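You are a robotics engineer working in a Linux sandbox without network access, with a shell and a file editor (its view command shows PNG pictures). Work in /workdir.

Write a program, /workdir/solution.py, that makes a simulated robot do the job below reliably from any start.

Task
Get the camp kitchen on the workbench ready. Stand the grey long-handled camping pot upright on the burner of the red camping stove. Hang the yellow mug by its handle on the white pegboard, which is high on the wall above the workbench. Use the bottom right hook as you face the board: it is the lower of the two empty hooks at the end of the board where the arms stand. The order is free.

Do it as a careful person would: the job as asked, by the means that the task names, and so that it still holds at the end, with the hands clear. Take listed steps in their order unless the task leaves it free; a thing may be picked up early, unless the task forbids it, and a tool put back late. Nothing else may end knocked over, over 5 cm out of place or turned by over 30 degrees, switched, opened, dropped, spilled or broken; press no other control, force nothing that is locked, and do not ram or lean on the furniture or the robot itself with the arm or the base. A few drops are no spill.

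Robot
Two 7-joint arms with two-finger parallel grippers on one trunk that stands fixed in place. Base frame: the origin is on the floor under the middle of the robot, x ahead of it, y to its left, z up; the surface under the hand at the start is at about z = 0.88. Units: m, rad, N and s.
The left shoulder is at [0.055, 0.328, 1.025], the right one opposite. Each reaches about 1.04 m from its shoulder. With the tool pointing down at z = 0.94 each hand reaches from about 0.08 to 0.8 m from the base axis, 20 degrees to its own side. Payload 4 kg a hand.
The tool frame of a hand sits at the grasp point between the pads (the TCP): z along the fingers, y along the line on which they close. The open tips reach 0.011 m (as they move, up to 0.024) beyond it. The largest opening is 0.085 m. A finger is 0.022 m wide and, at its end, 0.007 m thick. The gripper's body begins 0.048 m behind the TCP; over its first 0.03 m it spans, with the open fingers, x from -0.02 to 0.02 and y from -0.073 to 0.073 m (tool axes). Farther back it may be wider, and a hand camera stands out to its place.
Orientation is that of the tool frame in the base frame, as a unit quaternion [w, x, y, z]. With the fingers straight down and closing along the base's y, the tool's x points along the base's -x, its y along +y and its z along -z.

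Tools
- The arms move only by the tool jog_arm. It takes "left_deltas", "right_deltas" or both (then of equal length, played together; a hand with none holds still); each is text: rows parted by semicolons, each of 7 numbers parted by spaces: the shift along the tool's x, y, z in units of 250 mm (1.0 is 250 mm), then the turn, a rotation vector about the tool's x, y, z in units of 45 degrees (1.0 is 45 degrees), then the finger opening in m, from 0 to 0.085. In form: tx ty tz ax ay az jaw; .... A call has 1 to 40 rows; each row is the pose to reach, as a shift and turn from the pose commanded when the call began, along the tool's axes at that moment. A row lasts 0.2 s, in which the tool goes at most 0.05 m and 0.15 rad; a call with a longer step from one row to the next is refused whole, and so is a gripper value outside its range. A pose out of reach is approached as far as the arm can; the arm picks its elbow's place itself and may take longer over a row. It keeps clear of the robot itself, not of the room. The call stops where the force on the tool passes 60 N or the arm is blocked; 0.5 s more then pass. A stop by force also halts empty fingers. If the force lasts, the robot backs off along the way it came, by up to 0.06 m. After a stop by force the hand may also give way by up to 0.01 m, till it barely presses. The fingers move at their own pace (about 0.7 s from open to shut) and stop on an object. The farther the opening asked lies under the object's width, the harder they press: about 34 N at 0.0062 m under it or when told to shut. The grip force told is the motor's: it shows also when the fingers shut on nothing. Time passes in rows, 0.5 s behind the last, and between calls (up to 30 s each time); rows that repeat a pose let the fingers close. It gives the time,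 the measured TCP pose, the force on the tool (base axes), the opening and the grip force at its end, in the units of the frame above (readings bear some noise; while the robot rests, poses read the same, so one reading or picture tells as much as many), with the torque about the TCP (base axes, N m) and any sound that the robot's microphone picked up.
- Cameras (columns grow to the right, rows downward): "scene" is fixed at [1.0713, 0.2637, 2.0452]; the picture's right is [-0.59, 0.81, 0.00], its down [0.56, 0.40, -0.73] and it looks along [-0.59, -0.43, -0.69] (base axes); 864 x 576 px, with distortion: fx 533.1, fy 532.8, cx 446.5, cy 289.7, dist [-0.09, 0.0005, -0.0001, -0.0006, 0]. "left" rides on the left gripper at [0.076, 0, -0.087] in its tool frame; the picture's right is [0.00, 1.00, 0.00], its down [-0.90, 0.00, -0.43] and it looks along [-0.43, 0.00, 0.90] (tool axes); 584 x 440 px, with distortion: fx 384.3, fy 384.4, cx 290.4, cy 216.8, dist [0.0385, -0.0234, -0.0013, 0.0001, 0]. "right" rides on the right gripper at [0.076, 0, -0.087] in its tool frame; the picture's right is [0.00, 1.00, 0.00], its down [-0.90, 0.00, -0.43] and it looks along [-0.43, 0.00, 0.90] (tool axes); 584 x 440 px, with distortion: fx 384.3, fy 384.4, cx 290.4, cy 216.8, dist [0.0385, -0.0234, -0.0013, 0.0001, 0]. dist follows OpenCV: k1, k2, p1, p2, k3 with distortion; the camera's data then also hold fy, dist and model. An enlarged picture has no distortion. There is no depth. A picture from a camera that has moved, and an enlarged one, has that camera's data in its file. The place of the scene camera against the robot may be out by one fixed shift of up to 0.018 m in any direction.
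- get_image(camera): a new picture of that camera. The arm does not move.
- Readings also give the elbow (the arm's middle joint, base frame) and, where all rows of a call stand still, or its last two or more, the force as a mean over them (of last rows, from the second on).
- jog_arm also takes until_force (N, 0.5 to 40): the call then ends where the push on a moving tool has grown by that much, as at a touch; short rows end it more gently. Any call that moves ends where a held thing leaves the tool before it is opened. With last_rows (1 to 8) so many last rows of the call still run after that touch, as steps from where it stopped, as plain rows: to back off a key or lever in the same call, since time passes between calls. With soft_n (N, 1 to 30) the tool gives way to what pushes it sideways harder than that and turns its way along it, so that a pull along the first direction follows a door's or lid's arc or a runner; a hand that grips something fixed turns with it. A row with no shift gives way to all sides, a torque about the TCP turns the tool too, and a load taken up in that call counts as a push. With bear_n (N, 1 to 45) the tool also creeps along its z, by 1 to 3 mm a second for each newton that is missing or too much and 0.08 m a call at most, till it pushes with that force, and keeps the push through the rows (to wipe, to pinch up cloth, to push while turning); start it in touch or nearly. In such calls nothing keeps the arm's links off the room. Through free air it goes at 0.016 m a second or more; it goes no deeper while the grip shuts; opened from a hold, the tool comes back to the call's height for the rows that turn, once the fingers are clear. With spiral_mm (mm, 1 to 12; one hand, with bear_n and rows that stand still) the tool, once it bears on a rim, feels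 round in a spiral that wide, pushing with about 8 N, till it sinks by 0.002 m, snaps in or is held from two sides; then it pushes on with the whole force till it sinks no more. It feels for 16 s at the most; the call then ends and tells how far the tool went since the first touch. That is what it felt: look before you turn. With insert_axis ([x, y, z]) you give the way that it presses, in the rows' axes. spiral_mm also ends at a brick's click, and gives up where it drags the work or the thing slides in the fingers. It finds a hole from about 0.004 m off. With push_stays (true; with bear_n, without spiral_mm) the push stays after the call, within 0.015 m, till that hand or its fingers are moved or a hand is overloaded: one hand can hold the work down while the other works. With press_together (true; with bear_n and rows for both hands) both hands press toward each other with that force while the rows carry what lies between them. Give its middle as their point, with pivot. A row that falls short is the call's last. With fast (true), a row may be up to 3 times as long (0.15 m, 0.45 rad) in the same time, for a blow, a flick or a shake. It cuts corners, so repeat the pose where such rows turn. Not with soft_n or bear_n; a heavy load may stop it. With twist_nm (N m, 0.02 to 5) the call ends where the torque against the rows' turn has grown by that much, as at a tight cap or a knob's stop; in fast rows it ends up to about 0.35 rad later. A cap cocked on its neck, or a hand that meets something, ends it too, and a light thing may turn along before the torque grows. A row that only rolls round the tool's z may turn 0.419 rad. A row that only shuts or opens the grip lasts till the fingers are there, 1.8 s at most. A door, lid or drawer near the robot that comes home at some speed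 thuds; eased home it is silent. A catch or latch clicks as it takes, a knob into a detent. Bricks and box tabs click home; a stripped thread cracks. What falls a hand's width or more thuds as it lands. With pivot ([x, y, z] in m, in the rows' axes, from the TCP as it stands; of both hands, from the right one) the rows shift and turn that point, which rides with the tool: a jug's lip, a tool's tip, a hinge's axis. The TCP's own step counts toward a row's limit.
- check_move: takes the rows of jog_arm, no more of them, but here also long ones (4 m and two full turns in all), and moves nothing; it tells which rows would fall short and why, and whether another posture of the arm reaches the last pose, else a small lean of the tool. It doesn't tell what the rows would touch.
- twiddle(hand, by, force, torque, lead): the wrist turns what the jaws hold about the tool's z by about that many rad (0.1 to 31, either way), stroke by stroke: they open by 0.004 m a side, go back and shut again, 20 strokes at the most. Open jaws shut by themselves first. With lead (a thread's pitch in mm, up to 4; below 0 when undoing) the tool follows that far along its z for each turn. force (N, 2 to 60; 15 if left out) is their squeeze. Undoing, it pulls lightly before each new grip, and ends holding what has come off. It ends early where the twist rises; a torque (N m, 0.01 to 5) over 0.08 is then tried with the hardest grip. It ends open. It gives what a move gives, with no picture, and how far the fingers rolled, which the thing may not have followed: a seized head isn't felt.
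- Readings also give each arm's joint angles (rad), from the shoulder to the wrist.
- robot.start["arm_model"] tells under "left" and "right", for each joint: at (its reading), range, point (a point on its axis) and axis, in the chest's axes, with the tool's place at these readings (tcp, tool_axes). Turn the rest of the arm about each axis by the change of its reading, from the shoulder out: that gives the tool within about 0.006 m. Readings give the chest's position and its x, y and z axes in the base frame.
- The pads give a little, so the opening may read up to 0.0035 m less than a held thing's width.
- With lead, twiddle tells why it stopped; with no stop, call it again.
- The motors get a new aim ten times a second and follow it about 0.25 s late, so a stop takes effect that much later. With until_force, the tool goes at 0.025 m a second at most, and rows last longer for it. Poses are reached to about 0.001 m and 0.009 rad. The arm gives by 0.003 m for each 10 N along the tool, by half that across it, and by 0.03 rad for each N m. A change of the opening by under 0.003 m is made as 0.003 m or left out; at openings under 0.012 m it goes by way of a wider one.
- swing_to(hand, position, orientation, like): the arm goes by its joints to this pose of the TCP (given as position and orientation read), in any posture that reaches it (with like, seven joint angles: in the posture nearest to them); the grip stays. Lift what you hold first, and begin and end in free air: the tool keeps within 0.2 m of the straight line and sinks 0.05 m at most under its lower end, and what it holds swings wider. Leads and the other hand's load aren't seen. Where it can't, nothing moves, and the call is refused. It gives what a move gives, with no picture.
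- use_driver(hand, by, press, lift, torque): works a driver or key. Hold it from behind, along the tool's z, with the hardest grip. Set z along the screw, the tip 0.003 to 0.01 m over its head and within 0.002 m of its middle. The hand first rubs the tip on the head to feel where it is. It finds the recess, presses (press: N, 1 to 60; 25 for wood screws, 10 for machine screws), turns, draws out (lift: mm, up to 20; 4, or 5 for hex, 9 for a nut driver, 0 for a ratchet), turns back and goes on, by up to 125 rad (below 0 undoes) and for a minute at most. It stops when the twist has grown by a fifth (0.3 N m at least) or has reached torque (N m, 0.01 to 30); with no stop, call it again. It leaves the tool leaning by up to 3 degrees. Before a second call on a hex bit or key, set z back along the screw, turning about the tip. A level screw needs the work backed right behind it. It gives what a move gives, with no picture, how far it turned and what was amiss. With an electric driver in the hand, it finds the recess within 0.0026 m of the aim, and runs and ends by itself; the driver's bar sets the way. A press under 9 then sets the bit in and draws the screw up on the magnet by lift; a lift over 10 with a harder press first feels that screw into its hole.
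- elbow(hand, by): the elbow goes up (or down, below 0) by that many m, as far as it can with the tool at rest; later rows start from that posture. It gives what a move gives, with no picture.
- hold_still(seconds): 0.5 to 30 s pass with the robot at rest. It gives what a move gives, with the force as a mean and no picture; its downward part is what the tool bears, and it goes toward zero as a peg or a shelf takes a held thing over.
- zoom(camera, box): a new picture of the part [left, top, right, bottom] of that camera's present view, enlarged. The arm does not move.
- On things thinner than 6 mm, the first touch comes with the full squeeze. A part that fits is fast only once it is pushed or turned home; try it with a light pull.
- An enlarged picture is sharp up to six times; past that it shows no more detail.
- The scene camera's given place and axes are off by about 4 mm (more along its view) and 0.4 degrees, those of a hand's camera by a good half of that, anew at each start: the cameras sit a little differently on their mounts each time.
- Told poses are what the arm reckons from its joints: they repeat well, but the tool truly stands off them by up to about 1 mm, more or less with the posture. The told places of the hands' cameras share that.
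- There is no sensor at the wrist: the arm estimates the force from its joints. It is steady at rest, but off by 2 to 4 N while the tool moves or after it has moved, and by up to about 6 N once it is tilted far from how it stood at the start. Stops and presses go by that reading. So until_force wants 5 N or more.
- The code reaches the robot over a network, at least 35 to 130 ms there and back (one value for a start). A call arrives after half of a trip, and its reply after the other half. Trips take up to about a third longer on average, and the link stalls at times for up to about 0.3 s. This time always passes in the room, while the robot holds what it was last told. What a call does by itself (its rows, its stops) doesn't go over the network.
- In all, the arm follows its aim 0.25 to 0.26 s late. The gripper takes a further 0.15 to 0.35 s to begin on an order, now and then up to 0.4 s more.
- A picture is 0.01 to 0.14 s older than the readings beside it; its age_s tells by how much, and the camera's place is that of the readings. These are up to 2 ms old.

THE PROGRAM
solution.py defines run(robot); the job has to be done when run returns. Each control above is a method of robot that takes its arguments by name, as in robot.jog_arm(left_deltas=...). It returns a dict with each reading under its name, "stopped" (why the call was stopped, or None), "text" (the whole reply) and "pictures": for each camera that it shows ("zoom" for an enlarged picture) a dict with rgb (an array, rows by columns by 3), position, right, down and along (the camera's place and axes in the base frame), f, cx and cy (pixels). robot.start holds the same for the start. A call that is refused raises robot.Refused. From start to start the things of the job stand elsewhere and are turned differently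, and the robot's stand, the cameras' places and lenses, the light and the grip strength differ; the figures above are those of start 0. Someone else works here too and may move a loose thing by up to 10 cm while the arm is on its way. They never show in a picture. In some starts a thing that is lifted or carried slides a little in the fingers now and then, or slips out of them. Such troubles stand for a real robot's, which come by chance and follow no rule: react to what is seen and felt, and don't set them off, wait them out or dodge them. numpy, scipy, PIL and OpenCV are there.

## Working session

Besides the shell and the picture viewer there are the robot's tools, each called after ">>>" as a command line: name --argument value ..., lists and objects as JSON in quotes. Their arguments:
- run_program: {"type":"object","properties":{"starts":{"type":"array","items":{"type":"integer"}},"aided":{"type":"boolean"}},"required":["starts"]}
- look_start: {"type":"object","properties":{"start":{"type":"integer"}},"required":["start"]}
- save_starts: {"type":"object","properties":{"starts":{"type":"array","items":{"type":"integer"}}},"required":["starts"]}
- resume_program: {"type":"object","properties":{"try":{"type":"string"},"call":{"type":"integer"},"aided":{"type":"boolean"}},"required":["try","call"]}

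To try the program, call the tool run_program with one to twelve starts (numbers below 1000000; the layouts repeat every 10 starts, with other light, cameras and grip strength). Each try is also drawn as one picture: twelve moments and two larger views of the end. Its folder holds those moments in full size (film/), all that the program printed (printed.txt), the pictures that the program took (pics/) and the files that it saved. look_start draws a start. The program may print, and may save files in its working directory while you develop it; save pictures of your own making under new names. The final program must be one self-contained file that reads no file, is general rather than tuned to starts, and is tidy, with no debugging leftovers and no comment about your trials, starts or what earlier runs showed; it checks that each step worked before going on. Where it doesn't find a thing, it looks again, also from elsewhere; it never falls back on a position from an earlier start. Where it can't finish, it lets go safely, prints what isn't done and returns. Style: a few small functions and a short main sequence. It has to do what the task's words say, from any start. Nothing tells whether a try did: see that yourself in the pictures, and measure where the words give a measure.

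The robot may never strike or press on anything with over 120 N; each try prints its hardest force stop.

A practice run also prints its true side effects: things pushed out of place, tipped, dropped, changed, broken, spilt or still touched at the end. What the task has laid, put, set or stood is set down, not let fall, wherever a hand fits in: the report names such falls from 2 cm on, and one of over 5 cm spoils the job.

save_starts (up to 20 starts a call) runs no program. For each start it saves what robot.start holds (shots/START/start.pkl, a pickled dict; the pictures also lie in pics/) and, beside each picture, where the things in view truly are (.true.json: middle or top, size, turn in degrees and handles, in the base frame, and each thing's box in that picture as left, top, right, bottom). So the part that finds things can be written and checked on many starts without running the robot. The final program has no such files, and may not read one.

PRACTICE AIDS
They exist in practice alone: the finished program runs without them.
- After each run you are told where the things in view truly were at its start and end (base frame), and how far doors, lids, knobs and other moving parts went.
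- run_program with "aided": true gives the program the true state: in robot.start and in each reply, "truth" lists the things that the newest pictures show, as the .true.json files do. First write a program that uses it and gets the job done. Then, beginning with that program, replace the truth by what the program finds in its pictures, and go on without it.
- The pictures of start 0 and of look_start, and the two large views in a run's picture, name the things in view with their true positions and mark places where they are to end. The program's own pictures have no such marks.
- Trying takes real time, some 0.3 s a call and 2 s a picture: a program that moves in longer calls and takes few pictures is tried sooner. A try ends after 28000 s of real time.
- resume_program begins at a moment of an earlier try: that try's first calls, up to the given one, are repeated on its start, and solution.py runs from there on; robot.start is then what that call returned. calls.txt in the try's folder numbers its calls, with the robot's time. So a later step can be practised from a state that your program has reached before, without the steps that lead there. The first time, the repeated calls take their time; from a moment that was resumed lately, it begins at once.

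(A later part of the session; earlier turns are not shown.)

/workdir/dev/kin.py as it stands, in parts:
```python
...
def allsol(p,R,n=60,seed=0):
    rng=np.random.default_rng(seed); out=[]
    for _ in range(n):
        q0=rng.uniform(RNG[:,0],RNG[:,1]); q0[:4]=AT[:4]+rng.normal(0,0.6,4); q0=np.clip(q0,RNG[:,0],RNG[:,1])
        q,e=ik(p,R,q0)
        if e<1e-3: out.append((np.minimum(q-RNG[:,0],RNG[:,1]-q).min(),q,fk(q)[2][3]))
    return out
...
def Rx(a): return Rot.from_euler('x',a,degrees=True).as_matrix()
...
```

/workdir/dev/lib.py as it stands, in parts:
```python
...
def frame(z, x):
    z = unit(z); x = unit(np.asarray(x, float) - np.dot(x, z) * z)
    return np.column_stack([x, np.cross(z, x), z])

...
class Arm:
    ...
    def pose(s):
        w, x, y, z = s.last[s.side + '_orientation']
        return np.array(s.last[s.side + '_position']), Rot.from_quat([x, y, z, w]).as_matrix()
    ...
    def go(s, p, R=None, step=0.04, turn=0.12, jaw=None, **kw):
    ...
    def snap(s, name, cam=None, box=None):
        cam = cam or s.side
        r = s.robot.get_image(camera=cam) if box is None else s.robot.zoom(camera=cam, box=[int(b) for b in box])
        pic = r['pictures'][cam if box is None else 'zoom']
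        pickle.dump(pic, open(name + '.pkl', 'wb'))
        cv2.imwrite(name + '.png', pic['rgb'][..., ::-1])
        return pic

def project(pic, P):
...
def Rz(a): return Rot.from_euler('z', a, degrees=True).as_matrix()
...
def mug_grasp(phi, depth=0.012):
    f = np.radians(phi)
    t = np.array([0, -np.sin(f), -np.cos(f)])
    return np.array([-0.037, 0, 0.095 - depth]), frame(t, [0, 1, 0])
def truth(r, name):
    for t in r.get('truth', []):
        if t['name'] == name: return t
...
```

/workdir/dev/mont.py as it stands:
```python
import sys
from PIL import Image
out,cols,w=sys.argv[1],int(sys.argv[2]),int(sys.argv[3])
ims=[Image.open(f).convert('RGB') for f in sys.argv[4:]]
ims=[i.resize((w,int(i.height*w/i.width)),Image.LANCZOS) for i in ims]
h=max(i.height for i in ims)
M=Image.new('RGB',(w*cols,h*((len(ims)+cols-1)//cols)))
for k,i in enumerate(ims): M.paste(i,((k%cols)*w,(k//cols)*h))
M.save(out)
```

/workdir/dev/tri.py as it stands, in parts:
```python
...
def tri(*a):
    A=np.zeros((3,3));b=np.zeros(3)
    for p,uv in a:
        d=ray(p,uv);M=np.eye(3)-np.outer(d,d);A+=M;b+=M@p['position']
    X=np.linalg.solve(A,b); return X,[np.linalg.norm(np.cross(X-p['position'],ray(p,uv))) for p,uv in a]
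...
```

View /workdir/dev/a.png

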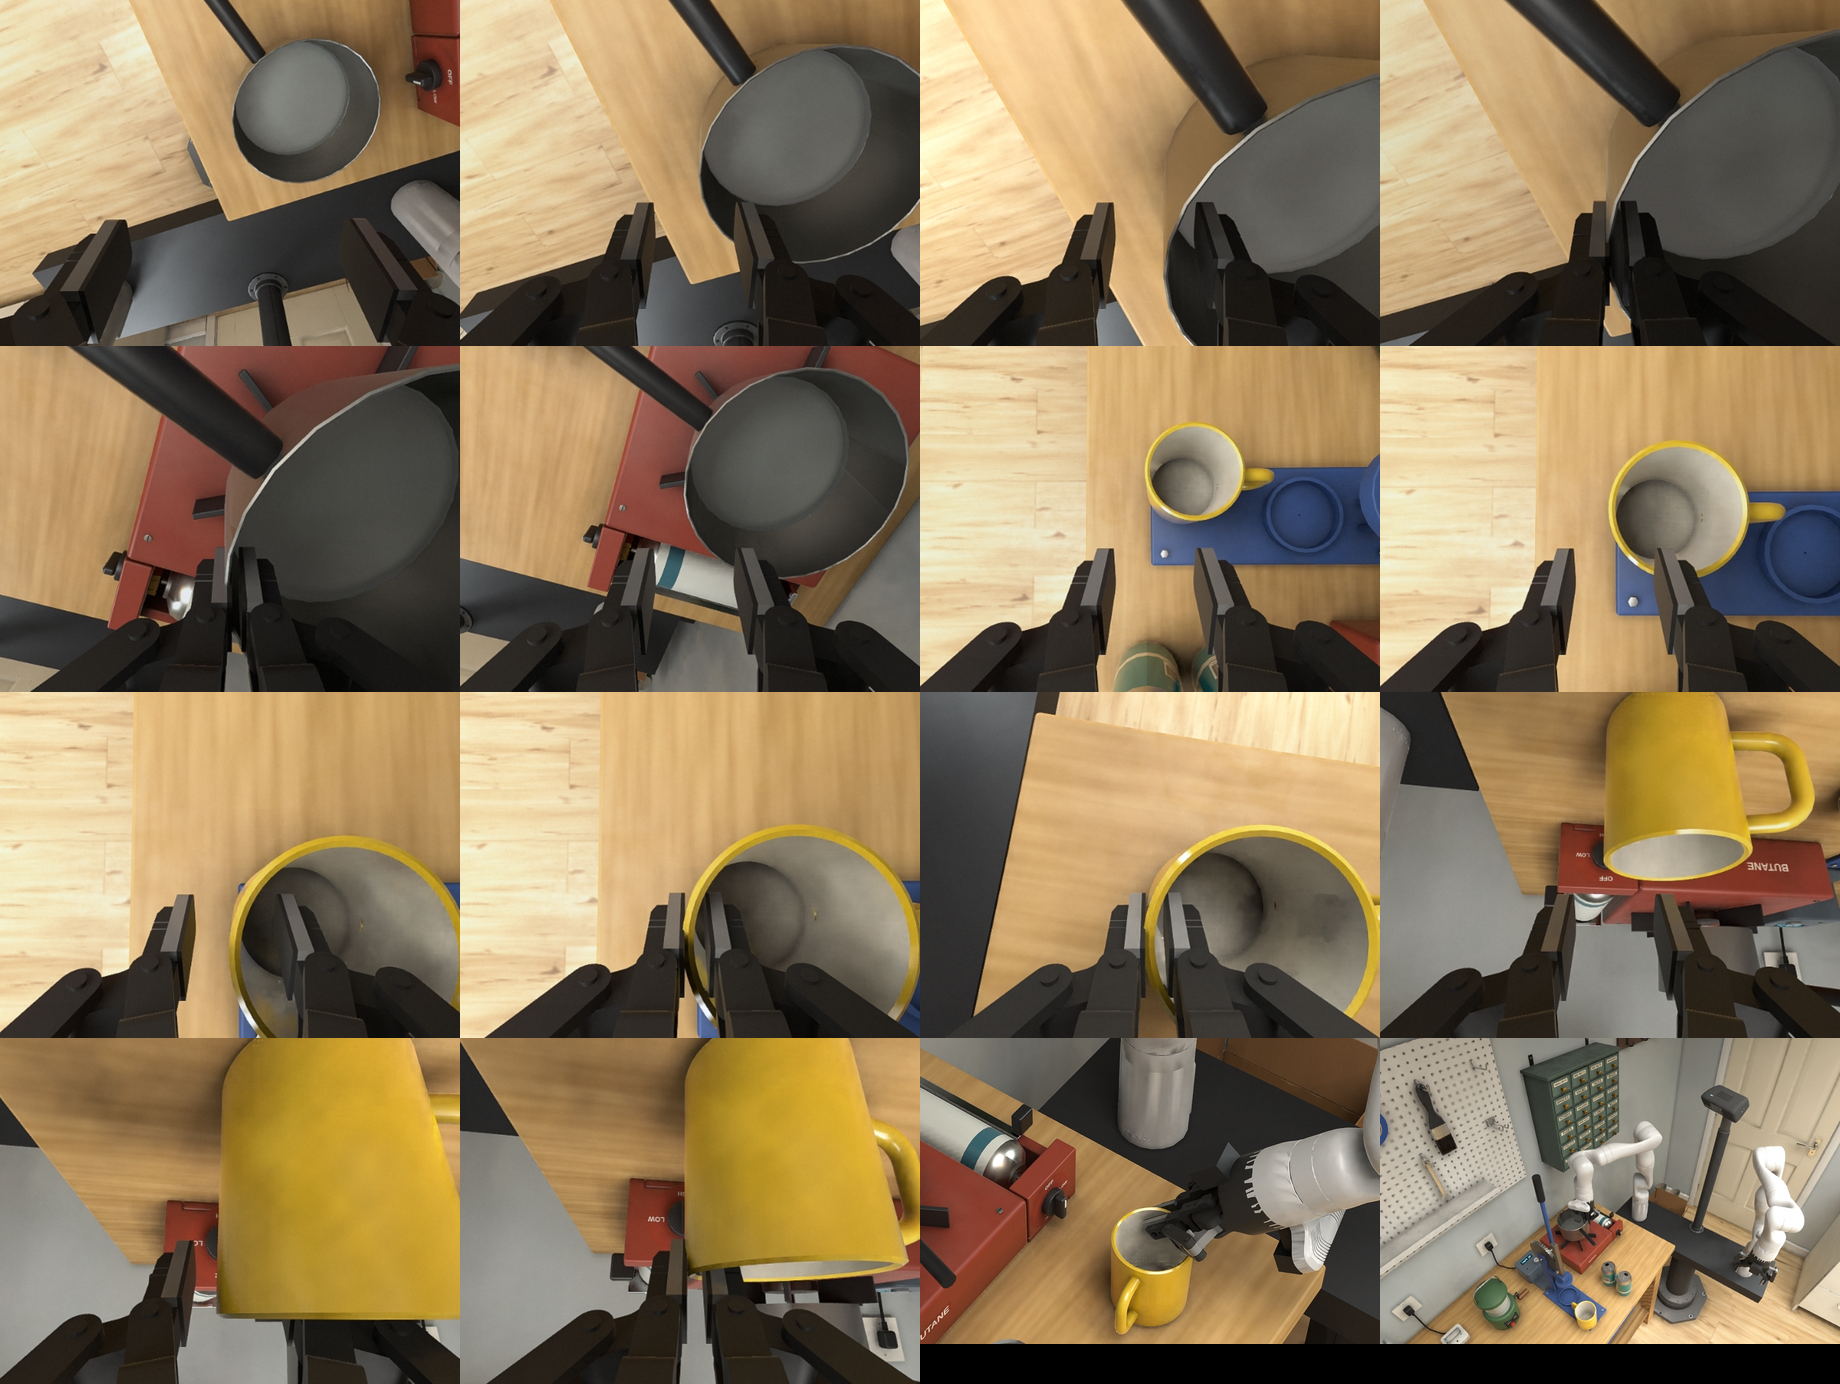

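View /workdir/dev/b.png

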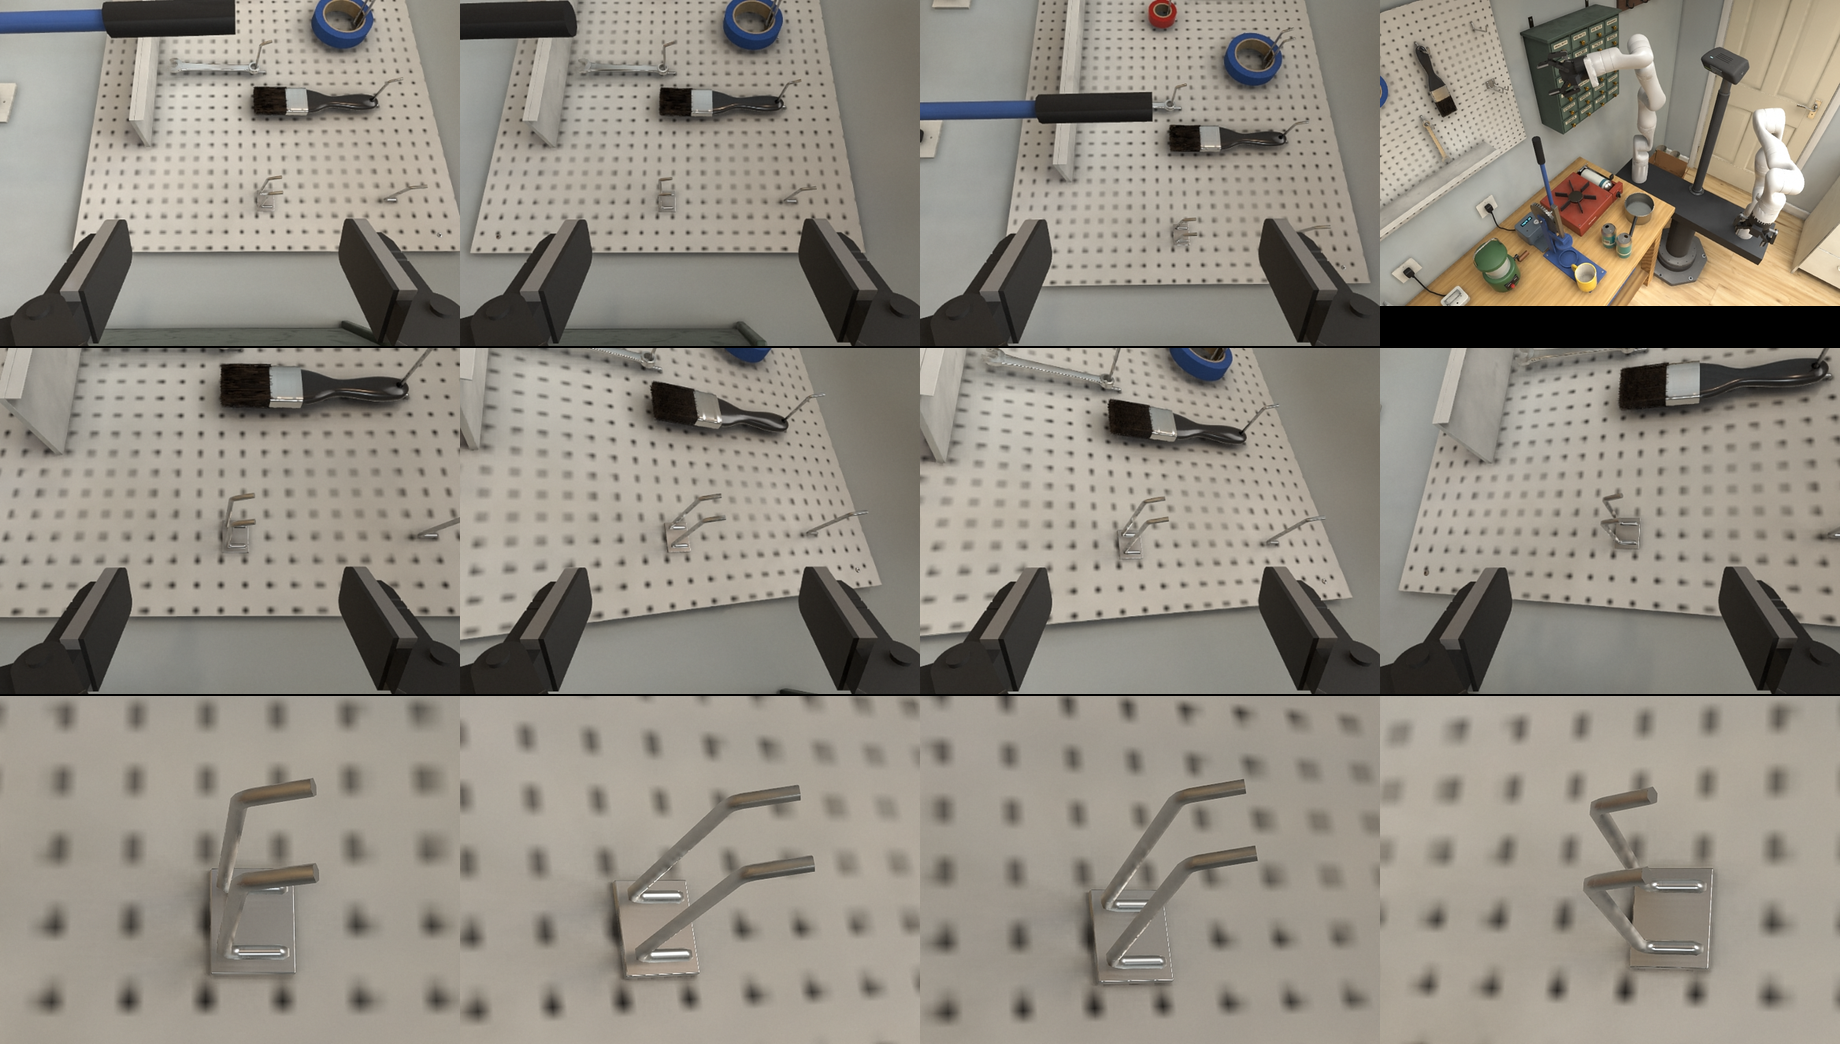

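```bash
cd /workdir; tail -12 runs/003_start0/calls.txt; cat > dev/e3.py <<'EOF'
def rep(a, tag):
    r = a.robot.hold_still(seconds=0.5)
    t = truth(a.robot.get_image(camera='scene'), 'mug')
    print('   ', tag, 'w', r['right_width'], 'grip', r['right_gripper_force'], 'F', r['right_contact_force'], 'T', r['right_ft_torque'], 'z', r['right_position'][2], {k: t[k] for k in ('centre', 'yaw', 'tilt', 'foot_top_z')} if t else None)
    return t
def run(robot):
    a = Arm(robot)
    for phi, depth, du in ((45, 0.006, 0), (45, 0.012, 0.003), (35, 0.010, 0.004)):
        t = rep(a, 'start')
        Rm = Rz(t['yaw']); o = np.array(t['centre']) - Rm[:, 0] * 0.0195; o[2] = 0.88
        gp, gR = mug_grasp(phi, depth)
        g = o + Rm @ (gp + [0, du, 0]); R = Rm @ gR
        a.go(g - 0.06 * R[:, 2], R, jaw=0.035)
        a.go(g, step=0.02)
        a.go(g, jaw=0); rep(a, 'closed')
        for dz in (0.005, 0.015, 0.03):
            a.go(g + [0, 0, dz], step=0.005); rep(a, 'lift')
        a.snap('lift%d_%d' % (phi, depth * 1000))
        a.go(g + [0, 0, -0.002], step=0.004, until_force=5)
        a.go(a.pose()[0], jaw=0.035)
        a.go(g - 0.06 * R[:, 2], R, jaw=0.035)
EOF
cat dev/lib.py dev/e3.py > solution.py
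```

```text
60 67.2 s jog_arm
61 68.2 s jog_arm
62 70.8 s jog_arm
63 72.5 s jog_arm
64 72.6 s get_image
65 75.0 s jog_arm
66 75.1 s get_image
67 76.4 s jog_arm
68 76.5 s zoom
69 78.2 s jog_arm
70 78.3 s get_image
71 78.4 s get_image
```

>>> resume_program --try "runs/003_start0" --call 63 --aided true

```text
start 0: the program ran to its end; ended at 126 s after 60 calls; force stops 0; side effects: none; picture: runs/004_start0/film.png
truly, at the start (base frame, m): camping pot middle [0.424, -0.12, 0.923], turned 110.0 degrees; butane table stove trivet top [0.515, -0.41, 0.983], turned 180.0 degrees; mug middle [0.78, -0.139, 0.936], turned -90.0 degrees; bottom right pegboard hook top [0.632, -0.571, 1.553], turned 180.0 degrees; butane table stove knob middle [0.355, -0.271, 0.918], turned to 0.0 degrees (shut 0.0, open 180.0); butane canister middle [0.353, -0.41, 0.922], turned 180.0 degrees; butane table stove canister lock middle [0.333, -0.472, 0.936], slid to 0.0 (shut 0.0, open 0.016); butane table stove middle [0.47, -0.41, 0.931], turned 180.0 degrees; chalk drawer middle [0.384, -0.562, 1.278], slid to 0.0 (shut 0.0, open 0.105); felt pads drawer middle [0.281, -0.562, 1.278], slid to 0.0 (shut 0.0, open 0.105); eyelets drawer middle [0.384, -0.562, 1.346], slid to 0.0 (shut 0.0, open 0.105); rivets drawer middle [0.281, -0.562, 1.346], slid to 0.0 (shut 0.0, open 0.105); empty seltzer can middle [0.58, -0.16, 0.941], turned -20.0 degrees; fuses drawer middle [0.384, -0.562, 1.414], slid to 0.0 (shut 0.0, open 0.105); cotters drawer middle [0.178, -0.562, 1.346], slid to 0.0 (shut 0.0, open 0.105); can crusher lever middle [0.731, -0.329, 1.231], turned to 88.0 degrees (shut 0.0, open 88.0)
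truly, at the end (base frame, m): camping pot middle [0.537, -0.348, 1.026], turned 164.0 degrees; butane table stove trivet top [0.515, -0.41, 0.983], turned 180.0 degrees; mug middle [0.379, -0.14, 0.928], turned 12.0 degrees; bottom right pegboard hook top [0.632, -0.571, 1.553], turned 180.0 degrees; butane table stove knob middle [0.355, -0.271, 0.918], turned to 0.0 degrees (shut 0.0, open 180.0); empty seltzer can middle [0.58, -0.08, 0.941], turned -90.0 degrees; empty seltzer can middle [0.58, -0.16, 0.941], turned -20.0 degrees; butane canister middle [0.353, -0.41, 0.922], turned 180.0 degrees; butane table stove middle [0.47, -0.41, 0.931], turned 180.0 degrees; butane table stove canister lock middle [0.333, -0.472, 0.936], slid to 0.0 (shut 0.0, open 0.016)
truly, parts that move: butane table stove knob turns from 0 (shut) to 180 (open) degrees: 0 at the start, 0 to 0 on the way, 0 at the end; butane table stove canister lock slides from 0 (shut) to 16 (open) mm: 0 at the start, 0 to 0 on the way, 0 at the end; chalk drawer slides from 0 (shut) to 105 (open) mm: 0 at the start, 0 to 0 on the way, 0 at the end; felt pads drawer slides from 0 (shut) to 105 (open) mm: 0 at the start, 0 to 0 on the way, 0 at the end; eyelets drawer slides from 0 (shut) to 105 (open) mm: 0 at the start, 0 to 0 on the way, 0 at the end; rivets drawer slides from 0 (shut) to 105 (open) mm: 0 at the start, 0 to 0 on the way, 0 at the end; fuses drawer slides from 0 (shut) to 105 (open) mm: 0 at the start, 0 to 0 on the way, 0 at the end; cotters drawer slides from 0 (shut) to 105 (open) mm: 0 at the start, 0 to 0 on the way, 0 at the end
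, 1.3951] q [-1.737, -0.489, -2.513, 1.595, 0.211, 1.515, 0.913] F [-0.8, 2.3, -2.4] w 0.0352 pics []
go [ 0.327 -0.147  0.965] err [ 0.001   0.0003 -0.0003] ang 0.003 stop None elbow [0.0849, -0.1229, 1.3911] q [-1.773, -0.508, -2.506, 1.756, 0.22, 1.326, 0.909] F [-1.7, 1.0, -2.2] w 0.0352 pics []
go [ 0.327 -0.147  0.965] err [0.0001 0.0003 0.0008] ang 0.008 stop None elbow [0.0831, -0.125, 1.392] q [-1.766, -0.503, -2.501, 1.759, 0.22, 1.325, 0.901] F [0.8, 0.4, -0.2] w 0.0104 pics []
    closed w 0.0104 grip 34.2 F [0.7, 0.4, 0.0] T [-0.2, -0.57, -0.1] z 0.9658 {'centre': [0.38, -0.139, 0.928], 'yaw': 12.0, 'tilt': 1, 'foot_top_z': [0.88, 0.976]}
go [ 0.327 -0.147  0.97 ] err [-0.0007 -0.0006 -0.002 ] ang 0.011 stop None elbow [0.084, -0.127, 1.3929] q [-1.768, -0.497, -2.503, 1.758, 0.22, 1.333, 0.915] F [-0.8, 1.4, -5.6] w 0.0104 pics []
    lift w 0.0104 grip 33.7 F [-1.1, 1.9, -5.7] T [-0.4, -0.2, -0.01] z 0.9683 {'centre': [0.379, -0.14, 0.93], 'yaw': 13.0, 'tilt': 1, 'foot_top_z': [0.881, 0.979]}
go [ 0.327 -0.147  0.98 ] err [-0.0003  0.0007  0.0017] ang 0.003 stop None elbow [0.08, -0.1328, 1.3961] q [-1.759, -0.48, -2.491, 1.733, 0.225, 1.37, 0.923] F [0.1, 1.5, -5.9] w 0.0104 pics []
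    lift w 0.0104 grip 33.7 F [-0.6, 1.5, -5.9] T [-0.36, -0.16, 0.01] z 0.9817 {'centre': [0.379, -0.139, 0.943], 'yaw': 13.0, 'tilt': 1, 'foot_top_z': [0.895, 0.992]}
go [ 0.327 -0.147  0.995] err [ 0.     -0.0003  0.0002] ang 0.009 stop None elbow [0.077, -0.139, 1.4001] q [-1.745, -0.463, -2.478, 1.716, 0.236, 1.401, 0.925] F [-1.5, 1.1, -5.9] w 0.0104 pics []
    lift w 0.0104 grip 33.9 F [-1.4, 1.0, -6.1] T [-0.38, -0.23, -0.01] z 0.9952 {'centre': [0.38, -0.139, 0.957], 'yaw': 13.0, 'tilt': 1, 'foot_top_z': [0.908, 1.005]}
go [ 0.327 -0.147  0.963] err [-0.0001 -0.0003  0.0033] ang 0.004 stop stopped in row 9 (right hand): the force on the tool changed by as much as was asked; the commanded pose now lies on the row's line, as far along as the tool got elbow [0.083, -0.1251, 1.3921] q [-1.763, -0.501, -2.499, 1.763, 0.223, 1.323, 0.904] F [-1.3, 1.6, -4.1] w 0.0104 pics []
go [ 0.327 -0.147  0.966] err [0.     0.     0.0001] ang 0.000 stop None elbow [0.083, -0.1251, 1.3921] q [-1.763, -0.501, -2.499, 1.761, 0.223, 1.323, 0.904] F [-1.3, 1.6, -1.1] w 0.0348 pics []
go [ 0.321 -0.113  1.014] err [0.0004 0.0001 0.0004] ang 0.008 stop None elbow [0.0741, -0.128, 1.3941] q [-1.724, -0.49, -2.487, 1.593, 0.201, 1.511, 0.93] F [-0.7, 2.4, -2.3] w 0.0348 pics []
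```

```bash
cd /workdir/runs/004_start0; grep -E "^    " printed.txt;  python3 ../../dev/mont.py ../../dev/a.png 3 584 lift*.png; cd ../..; cat > dev/tri2.py <<'EOF'
exec(open('dev/tri.py').read().split('L=lambda')[0])
L=lambda n:pickle.load(open(f'runs/003_start0/{n}.pkl','rb'))
ps=[L('hook%d_z'%k) for k in range(4)]
k=584/460
def P(i,x,y): return ps[i],((x-460*i)*k,(y-696)*k)
for n,l in {'far tip':[(314,787),(800,793),(1245,786),(1651,795)],'near tip':[(316,872),(814,862),(1256,853),(1647,876)],'far bend':[(238,801),(731,803),(1180,798),(1597,806)],'near bend':[(243,883),(744,874),(1190,865),(1590,885)],'near top':[(286,952),(689,955),(1161,961),(1698,947)],'near root':[(229,950),(641,957),(1114,962),(1645,946)]}.items():
    X,e=tri(*[P(i,*uv) for i,uv in enumerate(l)]); print(n,X,np.array(e))
EOF
python3 dev/tri2.py
```

```text
    start w 0.0348 grip 0.0 F [-1.9, 2.6, -3.0] T [-0.4, -0.54, -0.01] z 1.026 {'centre': [0.387, -0.122, 0.928], 'yaw': 25.0, 'tilt': 0, 'foot_top_z': [0.88, 0.975]}
    closed w 0.012 grip 33.9 F [1.0, 3.4, 0.3] T [-0.11, -0.58, -0.2] z 0.9691 {'centre': [0.385, -0.125, 0.928], 'yaw': 23.0, 'tilt': 0, 'foot_top_z': [0.88, 0.976]}
    lift w 0.012 grip 33.9 F [-0.6, 2.7, -5.0] T [-0.22, -0.29, -0.2] z 0.9727 {'centre': [0.384, -0.127, 0.93], 'yaw': 23.0, 'tilt': 1, 'foot_top_z': [0.881, 0.979]}
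    lift w 0.0084 grip 33.9 F [-0.7, 2.0, -6.4] T [-0.23, -0.29, -0.21] z 0.9845 {'centre': [0.387, -0.132, 0.932], 'yaw': 15.0, 'tilt': 1, 'foot_top_z': [0.883, 0.982]}
    lift w 0.0072 grip 34.4 F [-1.7, 1.9, -4.5] T [-0.09, -0.29, -0.1] z 0.9997 {'centre': [0.391, -0.135, 0.945], 'yaw': 12.0, 'tilt': 3, 'foot_top_z': [0.896, 0.995]}
    start w 0.0348 grip 0.0 F [-1.8, 1.2, -4.4] T [-0.36, -0.63, -0.01] z 1.0115 {'centre': [0.391, -0.139, 0.928], 'yaw': 11.0, 'tilt': 0, 'foot_top_z': [0.88, 0.975]}
    closed w 0.0141 grip 34.1 F [1.3, 3.0, 2.6] T [-0.14, -0.59, -0.11] z 0.9639 {'centre': [0.387, -0.136, 0.929], 'yaw': 14.0, 'tilt': 3, 'foot_top_z': [0.879, 0.98]}
    lift w 0.0137 grip 34.4 F [-0.7, 3.2, -5.4] T [-0.58, -0.22, -0.05] z 0.9654 {'centre': [0.385, -0.138, 0.929], 'yaw': 14.0, 'tilt': 4, 'foot_top_z': [0.878, 0.98]}
    lift w 0.0137 grip 33.8 F [-1.2, 2.3, -6.5] T [-0.55, -0.37, 0.01] z 0.9791 {'centre': [0.386, -0.138, 0.943], 'yaw': 14.0, 'tilt': 4, 'foot_top_z': [0.892, 0.994]}
    lift w 0.0137 grip 33.9 F [-1.7, 2.5, -5.4] T [-0.37, -0.38, 0.11] z 0.9921 {'centre': [0.386, -0.138, 0.956], 'yaw': 14.0, 'tilt': 4, 'foot_top_z': [0.905, 1.007]}
    start w 0.0352 grip 0.0 F [-1.5, 0.7, -1.7] T [-0.08, -0.59, -0.02] z 1.0047 {'centre': [0.383, -0.141, 0.928], 'yaw': 10.0, 'tilt': 0, 'foot_top_z': [0.88, 0.975]}
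    closed w 0.0104 grip 34.2 F [0.7, 0.4, 0.0] T [-0.2, -0.57, -0.1] z 0.9658 {'centre': [0.38, -0.139, 0.928], 'yaw': 12.0, 'tilt': 1, 'foot_top_z': [0.88, 0.976]}
    lift w 0.0104 grip 33.7 F [-1.1, 1.9, -5.7] T [-0.4, -0.2, -0.01] z 0.9683 {'centre': [0.379, -0.14, 0.93], 'yaw': 13.0, 'tilt': 1, 'foot_top_z': [0.881, 0.979]}
    lift w 0.0104 grip 33.7 F [-0.6, 1.5, -5.9] T [-0.36, -0.16, 0.01] z 0.9817 {'centre': [0.379, -0.139, 0.943], 'yaw': 13.0, 'tilt': 1, 'foot_top_z': [0.895, 0.992]}
    lift w 0.0104 grip 33.9 F [-1.4, 1.0, -6.1] T [-0.38, -0.23, -0.01] z 0.9952 {'centre': [0.38, -0.139, 0.957], 'yaw': 13.0, 'tilt': 1, 'foot_top_z': [0.908, 1.005]}
far tip [ 0.6418 -0.5334  1.5732] [0.0001 0.0004 0.0002 0.0003]
near tip [ 0.6203 -0.5338  1.5734] [0.0001 0.0003 0.0002 0.0001]
far bend [ 0.6422 -0.5427  1.5556] [0.0007 0.0002 0.0002 0.0007]
near bend [ 0.6202 -0.5425  1.556 ] [0.0002 0.0002 0.0001 0.0002]
near top [ 0.6206 -0.6232  1.5708] [0.0004 0.0008 0.0005 0.0008]
near root [ 0.6205 -0.6224  1.5526] [0.0006 0.001  0.0002 0.0007]
```

View /workdir/dev/a.png

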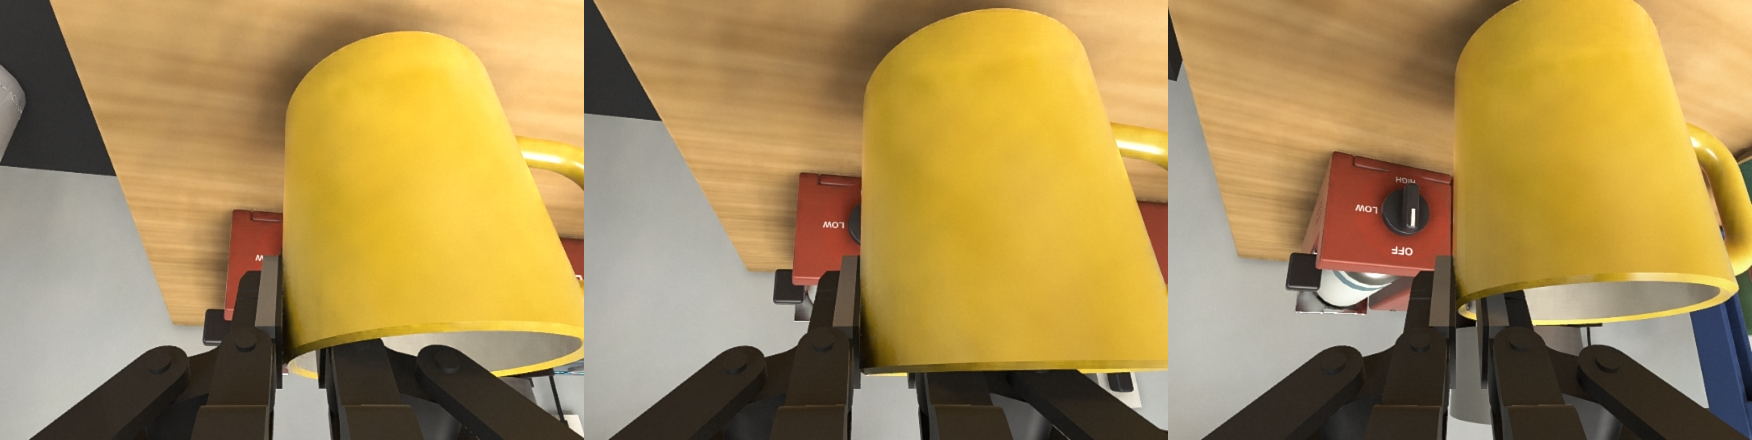

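```bash
cd /workdir; cat > dev/k2.py <<'EOF'
exec(open('/workdir/dev/kin.py').read())
def show(name,p,R,n=30):
    s=[x for x in allsol(p,R,n) if x[2][1]>-0.28 and x[2][2]>1.15]
    c=sorted([x for x in s if x[1][5]>0 and x[1][1]<0],key=lambda x:-x[0])
    print('%-28s'%name,p,'wrist',p-0.31*R[:,2],*(['%.2f'%c[0][0],c[0][1],c[0][2]] if c else ['none']))
def side(az,phi,cam):
    d=Rz(az)[:,0]; f=np.radians(phi)
    return frame(np.sin(f)*d-np.cos(f)*np.array([0,0,1]),cam*d)
gp=np.array([0,0,0.075])
for off in ([0,0,0],[0.05,-0.1,0]):
    off=np.array(off); print('=====',off)
    gR=side(-50,60,-1)
    for gam in (0,25):
        Rm=Rx(gam)@frame([-1,0,0],[0,0,1])
        bar=np.array([0.632,-0.56,1.56])+off
        o=bar-Rm@[0.072,0,0.048]
        show('hook g%d'%gam,o+Rm@gp,Rm@gR)
    o=np.array([0.374,-0.138,0.88])+off
    for yaw in (-60,-45,-30,-15,0):
        show('regrasp yaw %d'%yaw,o+gp,Rz(yaw)@gR)
        for phi in (25,35,45): show('   setdown %d'%phi,o+gp,Rz(yaw)@side(50,phi,1))
    for phi in (25,30,35,45):
        show('first %d'%phi,np.array([0.78,-0.12,0.888])+off+gp,Rz(-90)@side(50,phi,1))
EOF
time python3 dev/k2.py
```

```text
===== [0 0 0]
hook g0                      [ 0.605 -0.56   1.488] wrist [ 0.45  -0.354  1.315] 0.71 [-2.342 -0.596 -1.683  1.689  2.326  0.77  -0.917] [ 0.219 -0.148  1.37 ]
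hook g25                     [ 0.605 -0.53   1.495] wrist [ 0.45  -0.27   1.425] 0.86 [-2.19  -0.796 -1.221  1.392  0.33   0.318  0.657] [ 0.229 -0.076  1.315]
regrasp yaw -60              [ 0.374 -0.138  0.955] wrist [0.466 0.114 1.11 ] 0.14 [-1.972 -1.063 -2.286  1.193  0.018  1.904  0.888] [0.19  0.017 1.225]
   setdown 25                [ 0.374 -0.138  0.955] wrist [ 0.245 -0.115  1.236] 0.38 [-1.243 -0.364 -1.749  2.153 -0.116  0.592 -0.667] [-0.002 -0.187  1.416]
   setdown 35                [ 0.374 -0.138  0.955] wrist [ 0.199 -0.107  1.209] 0.27 [-1.057 -0.502 -1.607  2.258 -0.142  0.425 -0.728] [-0.053 -0.155  1.391]
   setdown 45                [ 0.374 -0.138  0.955] wrist [ 0.158 -0.1    1.174] 0.18 [-0.971 -0.632 -1.604  2.351 -0.009  0.26  -0.975] [-0.093 -0.127  1.361]
regrasp yaw -45              [ 0.374 -0.138  0.955] wrist [0.397 0.129 1.11 ] 0.33 [-1.817 -1.016 -2.264  1.338  0.108  1.712  0.98 ] [0.133 0.023 1.242]
   setdown 25                [ 0.374 -0.138  0.955] wrist [ 0.243 -0.149  1.236] 0.31 [-1.174 -0.459 -1.488  2.219 -0.601  0.599  0.122] [-0.025 -0.157  1.399]
   setdown 35                [ 0.374 -0.138  0.955] wrist [ 0.197 -0.153  1.209] 0.17 [-1.008 -0.321 -1.576  2.357 -0.027  0.249 -0.546] [-0.024 -0.219  1.422]
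   setdown 45                [ 0.374 -0.138  0.955] wrist [ 0.156 -0.157  1.174] 0.04 [-0.945 -0.468 -1.546  2.491 -1.738  0.01   1.06 ] [-0.064 -0.179  1.398]
regrasp yaw -30              [ 0.374 -0.138  0.955] wrist [0.327 0.126 1.11 ] 0.55 [-1.544 -1.125 -1.91   1.505 -0.035  1.489  1.3  ] [0.036 0.052 1.201]
   setdown 25                [ 0.374 -0.138  0.955] wrist [ 0.251 -0.183  1.236] 0.27 [-1.2   -0.289 -1.539  2.259 -0.57   0.508  0.396] [ 0.004 -0.217  1.426]
   setdown 35                [ 0.374 -0.138  0.955] wrist [ 0.207 -0.199  1.209] 0.11 [-0.954 -0.168 -1.465  2.421 -0.323  0.143  0.093] [ 0.007 -0.274  1.439]
   setdown 45                [ 0.374 -0.138  0.955] wrist [ 0.168 -0.213  1.174] none
regrasp yaw -15              [ 0.374 -0.138  0.955] wrist [0.261 0.105 1.11 ] 0.81 [-1.384 -1.06  -1.912  1.695  0.05   1.235  1.343] [-0.022  0.031  1.225]
   setdown 25                [ 0.374 -0.138  0.955] wrist [ 0.267 -0.213  1.236] 0.26 [-1.314 -0.273 -1.524  2.268 -0.794  0.601  0.95 ] [ 0.019 -0.217  1.428]
   setdown 35                [ 0.374 -0.138  0.955] wrist [ 0.228 -0.24   1.209] 0.09 [-1.199 -0.314 -1.337  2.436 -1.311  0.544  1.493] [ 0.001 -0.207  1.423]
   setdown 45                [ 0.374 -0.138  0.955] wrist [ 0.194 -0.264  1.174] none
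regrasp yaw 0                [ 0.374 -0.138  0.955] wrist [0.201 0.068 1.11 ] 0.64 [-1.177 -1.169 -1.675  1.894 -0.133  0.974  1.663] [-0.101  0.025  1.183]
   setdown 25                [ 0.374 -0.138  0.955] wrist [ 0.29  -0.238  1.236] 0.29 [-1.516 -0.349 -1.528  2.244 -0.97   0.835  1.463] [ 0.04  -0.181  1.418]
   setdown 35                [ 0.374 -0.138  0.955] wrist [ 0.26  -0.274  1.209] 0.13 [-1.535 -0.307 -1.469  2.397 -1.276  0.804  1.845] [ 0.044 -0.197  1.424]
   setdown 45                [ 0.374 -0.138  0.955] wrist [ 0.233 -0.306  1.174] none
first 25                     [ 0.78  -0.12   0.963] wrist [ 0.68  -0.036  1.244] 0.36 [-2.604 -1.128 -2.356  0.396 -0.348  1.465 -0.949] [ 0.38  -0.12   1.201]
first 30                     [ 0.78  -0.12   0.963] wrist [ 0.661 -0.02   1.231] 0.51 [-2.53  -1.092 -2.373  0.544 -0.237  1.33  -0.98 ] [ 0.358 -0.101  1.215]
first 35                     [ 0.78  -0.12   0.963] wrist [ 0.644 -0.006  1.217] 0.62 [-2.4   -1.148 -2.003  0.65  -0.512  1.269 -0.905] [ 0.335 -0.059  1.192]
first 45                     [ 0.78  -0.12   0.963] wrist [0.612 0.021 1.182] 0.78 [-2.272 -1.172 -1.954  0.815 -0.396  1.083 -0.983] [ 0.301 -0.023  1.183]
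===== [ 0.05 -0.1   0.  ]
hook g0                      [ 0.655 -0.66   1.488] wrist [ 0.5   -0.454  1.315] 0.32 [-2.737 -0.684 -1.828  1.476  2.456  0.677 -1.144] [ 0.304 -0.211  1.347]
hook g25                     [ 0.655 -0.63   1.495] wrist [ 0.5   -0.37   1.425] 0.52 [-2.536 -0.759 -1.426  1.237  0.269  0.224  0.685] [ 0.296 -0.154  1.326]
regrasp yaw -60              [ 0.424 -0.238  0.955] wrist [0.516 0.014 1.11 ] 0.35 [-2.072 -1.058 -2.163  1.331  0.061  1.692  1.065] [0.224 0.001 1.227]
   setdown 25                [ 0.424 -0.238  0.955] wrist [ 0.295 -0.215  1.236] 0.32 [-1.515 -0.419 -1.547  2.209 -0.568  0.571  0.13 ] [ 0.039 -0.154  1.407]
   setdown 35                [ 0.424 -0.238  0.955] wrist [ 0.249 -0.207  1.209] 0.18 [-1.391 -0.245 -1.692  2.353  0.262  0.231 -0.785] [ 0.028 -0.226  1.431]
   setdown 45                [ 0.424 -0.238  0.955] wrist [ 0.208 -0.2    1.174] 0.04 [-1.298 -0.41  -1.604  2.491  2.671  0.045  2.988] [ 0.002 -0.166  1.408]
regrasp yaw -45              [ 0.424 -0.238  0.955] wrist [0.447 0.029 1.11 ] 0.58 [-1.841 -1.114 -1.928  1.507 -0.014  1.461  1.3  ] [0.148 0.04  1.205]
   setdown 25                [ 0.424 -0.238  0.955] wrist [ 0.293 -0.249  1.236] 0.29 [-1.564 -0.319 -1.555  2.245 -0.674  0.544  0.547] [ 0.047 -0.192  1.422]
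   setdown 35                [ 0.424 -0.238  0.955] wrist [ 0.247 -0.253  1.209] 0.12 [-1.385 -0.117 -1.599  2.409 -0.186  0.126  0.013] [ 0.038 -0.278  1.442]
   setdown 45                [ 0.424 -0.238  0.955] wrist [ 0.206 -0.257  1.174] none
regrasp yaw -30              [ 0.424 -0.238  0.955] wrist [0.377 0.026 1.11 ] 0.83 [-1.656 -1.111 -1.833  1.701 -0.017  1.203  1.436] [0.079 0.049 1.206]
   setdown 25                [ 0.424 -0.238  0.955] wrist [ 0.301 -0.283  1.236] 0.28 [-1.694 -0.3   -1.563  2.249 -0.854  0.647  1.055] [ 0.065 -0.199  1.425]
   setdown 35                [ 0.424 -0.238  0.955] wrist [ 0.257 -0.299  1.209] 0.11 [-1.558 -0.151 -1.513  2.416 -1.213  0.372  1.43 ] [ 0.048 -0.261  1.44 ]
   setdown 45                [ 0.424 -0.238  0.955] wrist [ 0.218 -0.313  1.174] none
regrasp yaw -15              [ 0.424 -0.238  0.955] wrist [0.311 0.005 1.11 ] 0.62 [-1.484 -1.11  -1.74   1.906 -0.043  0.923  1.59 ] [0.015 0.047 1.206]
   setdown 25                [ 0.424 -0.238  0.955] wrist [ 0.317 -0.313  1.236] 0.31 [-1.915 -0.283 -1.679  2.22  -0.909  0.779  1.435] [ 0.09  -0.21   1.427]
   setdown 35                [ 0.424 -0.238  0.955] wrist [ 0.278 -0.34   1.209] 0.16 [-1.973 -0.211 -1.679  2.37  -1.224  0.707  1.826] [ 0.085 -0.239  1.435]
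   setdown 45                [ 0.424 -0.238  0.955] wrist [ 0.244 -0.364  1.174] none
regrasp yaw 0                [ 0.424 -0.238  0.955] wrist [ 0.251 -0.032  1.11 ] 0.41 [-1.337 -1.122 -1.633  2.118 -0.156  0.623  1.837] [-0.04   0.039  1.202]
   setdown 25                [ 0.424 -0.238  0.955] wrist [ 0.34  -0.338  1.236] 0.37 [-2.105 -0.375 -1.709  2.163 -0.973  1.019  1.812] [ 0.131 -0.186  1.414]
   setdown 35                [ 0.424 -0.238  0.955] wrist [ 0.31  -0.374  1.209] 0.25 [-2.248 -0.375 -1.713  2.283 -1.187  1.094  2.131] [ 0.15  -0.197  1.414]
   setdown 45                [ 0.424 -0.238  0.955] wrist [ 0.283 -0.406  1.174] 0.14 [-2.456 -0.892 -1.336  2.392 -1.363  1.891  2.554] [ 0.31  -0.113  1.284]
first 25                     [ 0.83  -0.22   0.963] wrist [ 0.73  -0.136  1.244] 0.17 [-2.805 -1.21  -2.054  0.203 -0.707  1.534 -0.812] [ 0.429 -0.185  1.168]
first 30                     [ 0.83  -0.22   0.963] wrist [ 0.711 -0.12   1.231] 0.41 [-2.648 -1.24  -1.649  0.454 -1.012  1.433 -0.701] [ 0.406 -0.13   1.156]
first 35                     [ 0.83  -0.22   0.963] wrist [ 0.694 -0.106  1.217] 0.50 [-2.552 -1.242 -1.659  0.61  -0.933  1.304 -0.673] [ 0.386 -0.097  1.155]
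first 45                     [ 0.83  -0.22   0.963] wrist [ 0.662 -0.079  1.182] 0.64 [-2.411 -1.251 -1.71   0.826 -0.76   1.053 -0.709] [ 0.351 -0.053  1.151]
real	0m14.577s
user	0m14.472s
sys	0m0.104s
```

```bash
cd /workdir; cat > dev/h1.py <<'EOF'
exec(open('dev/lib.py').read())
out=[]
for f,o,yaw in (('runs/003_start0/mug2_pre',np.array([0.387,-0.122,0.88])-0.0195*Rz(25)[:,0],25),('runs/002_start8/hz_mug',np.array([0.78,-0.1195,0.888]),-90)):
    p=pickle.load(open(f+'.pkl','rb'))
    h,a=np.meshgrid(np.arange(-0.05,0.09,0.0002),np.arange(0.11,-0.01,-0.0002))
    P=o+h[...,None]*Rz(yaw)[:,0]+a[...,None]*np.array([0,0,1])
    uv=project(p,P).astype(np.float32)
    im=cv2.remap(p['rgb'],uv[...,0],uv[...,1],cv2.INTER_CUBIC)[...,::-1].copy()
    for k in range(0,700,50): cv2.line(im,(k,0),(k,600),(255,0,0),1); cv2.putText(im,str(k//5-50),(k+2,12),0,0.4,(0,0,255),1)
    for k in range(0,600,50): cv2.line(im,(0,k),(700,k),(255,0,0),1); cv2.putText(im,str(110-k//5),(2,k-2),0,0.4,(0,0,255),1)
    out.append(im)
cv2.imwrite('dev/a.png',np.hstack(out))
EOF
python3 dev/h1.py
```

```text
(no output)
```

View /workdir/dev/a.png

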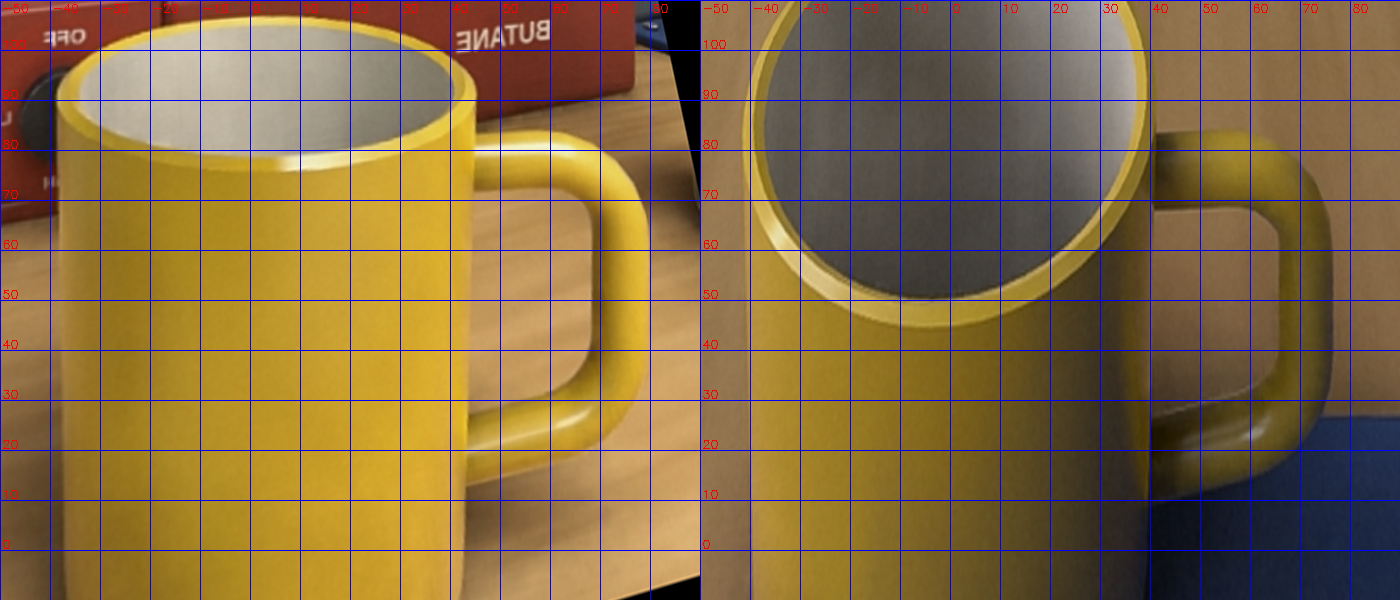

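```bash
cd /workdir; cat > dev/h2.py <<'EOF'
import numpy as np
# mm, origin at the tip's end; y outwards, z up
wire=np.vstack([np.linspace([0,0],[-9,-17.6],30),np.linspace([-9,-17.6],[-89,-21],100)])
def clr(B,g):
    g=np.radians(g); C=B+71.8*np.array([np.sin(g),-np.cos(g)])
    return min(np.linalg.norm(wire-B,axis=1).min()-6-2.4,np.linalg.norm(wire-C,axis=1).min()-42.4)
for g in (0,15,20,25,30,35,45):
    s=''
    for y in (20,10,5,0,-5,-10,-15,-20,-25,-30,-35):
        zs=np.arange(-14,30,0.5); zs=zs[zs>(5 if y>-8 else -14)]
        c=[clr(np.array([y,z]),g) for z in zs]; k=np.argmax(c)
        s+=' %d:%.0f(%.1f)'%(y,zs[k],c[k])
    print(g,s)
EOF
python3 dev/h2.py
```

```text
0  20:7(12.8) 10:10(5.7) 5:10(3.2) 0:10(2.1) -5:10(2.3) -10:8(4.1) -15:4(7.0) -20:1(9.9) -25:0(10.4) -30:0(10.4) -35:0(10.3)
15  20:16(17.1) 10:16(9.8) 5:14(6.9) 0:14(4.8) -5:12(3.8) -10:8(4.4) -15:4(6.8) -20:0(9.4) -25:0(9.4) -30:-0(9.6) -35:-0(9.5)
20  20:19(19.2) 10:18(11.8) 5:16(8.6) 0:14(6.1) -5:12(4.6) -10:9(4.8) -15:4(6.8) -20:0(9.3) -25:-1(8.9) -30:-1(8.6) -35:-2(8.8)
25  20:22(21.7) 10:20(14.0) 5:18(10.6) 0:16(7.7) -5:14(5.9) -10:10(5.4) -15:4(7.0) -20:-0(9.2) -25:-2(8.4) -30:-2(7.9) -35:-2(7.8)
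30  20:26(24.0) 10:23(16.3) 5:21(12.8) 0:18(9.6) -5:15(7.3) -10:10(6.1) -15:5(7.2) -20:-0(9.1) -25:-2(7.9) -30:-3(7.1) -35:-4(6.7)
35  20:28(26.0) 10:25(18.5) 5:23(15.0) 0:20(11.7) -5:17(8.9) -10:12(7.2) -15:6(7.5) -20:-0(9.1) -25:-2(7.6) -30:-4(6.6) -35:-4(5.8)
45  20:30(27.2) 10:29(22.2) 5:26(18.4) 0:24(15.1) -5:20(12.2) -10:16(10.0) -15:8(8.7) -20:0(9.4) -25:-2(7.4) -30:-4(5.6) -35:-6(3.9)
```

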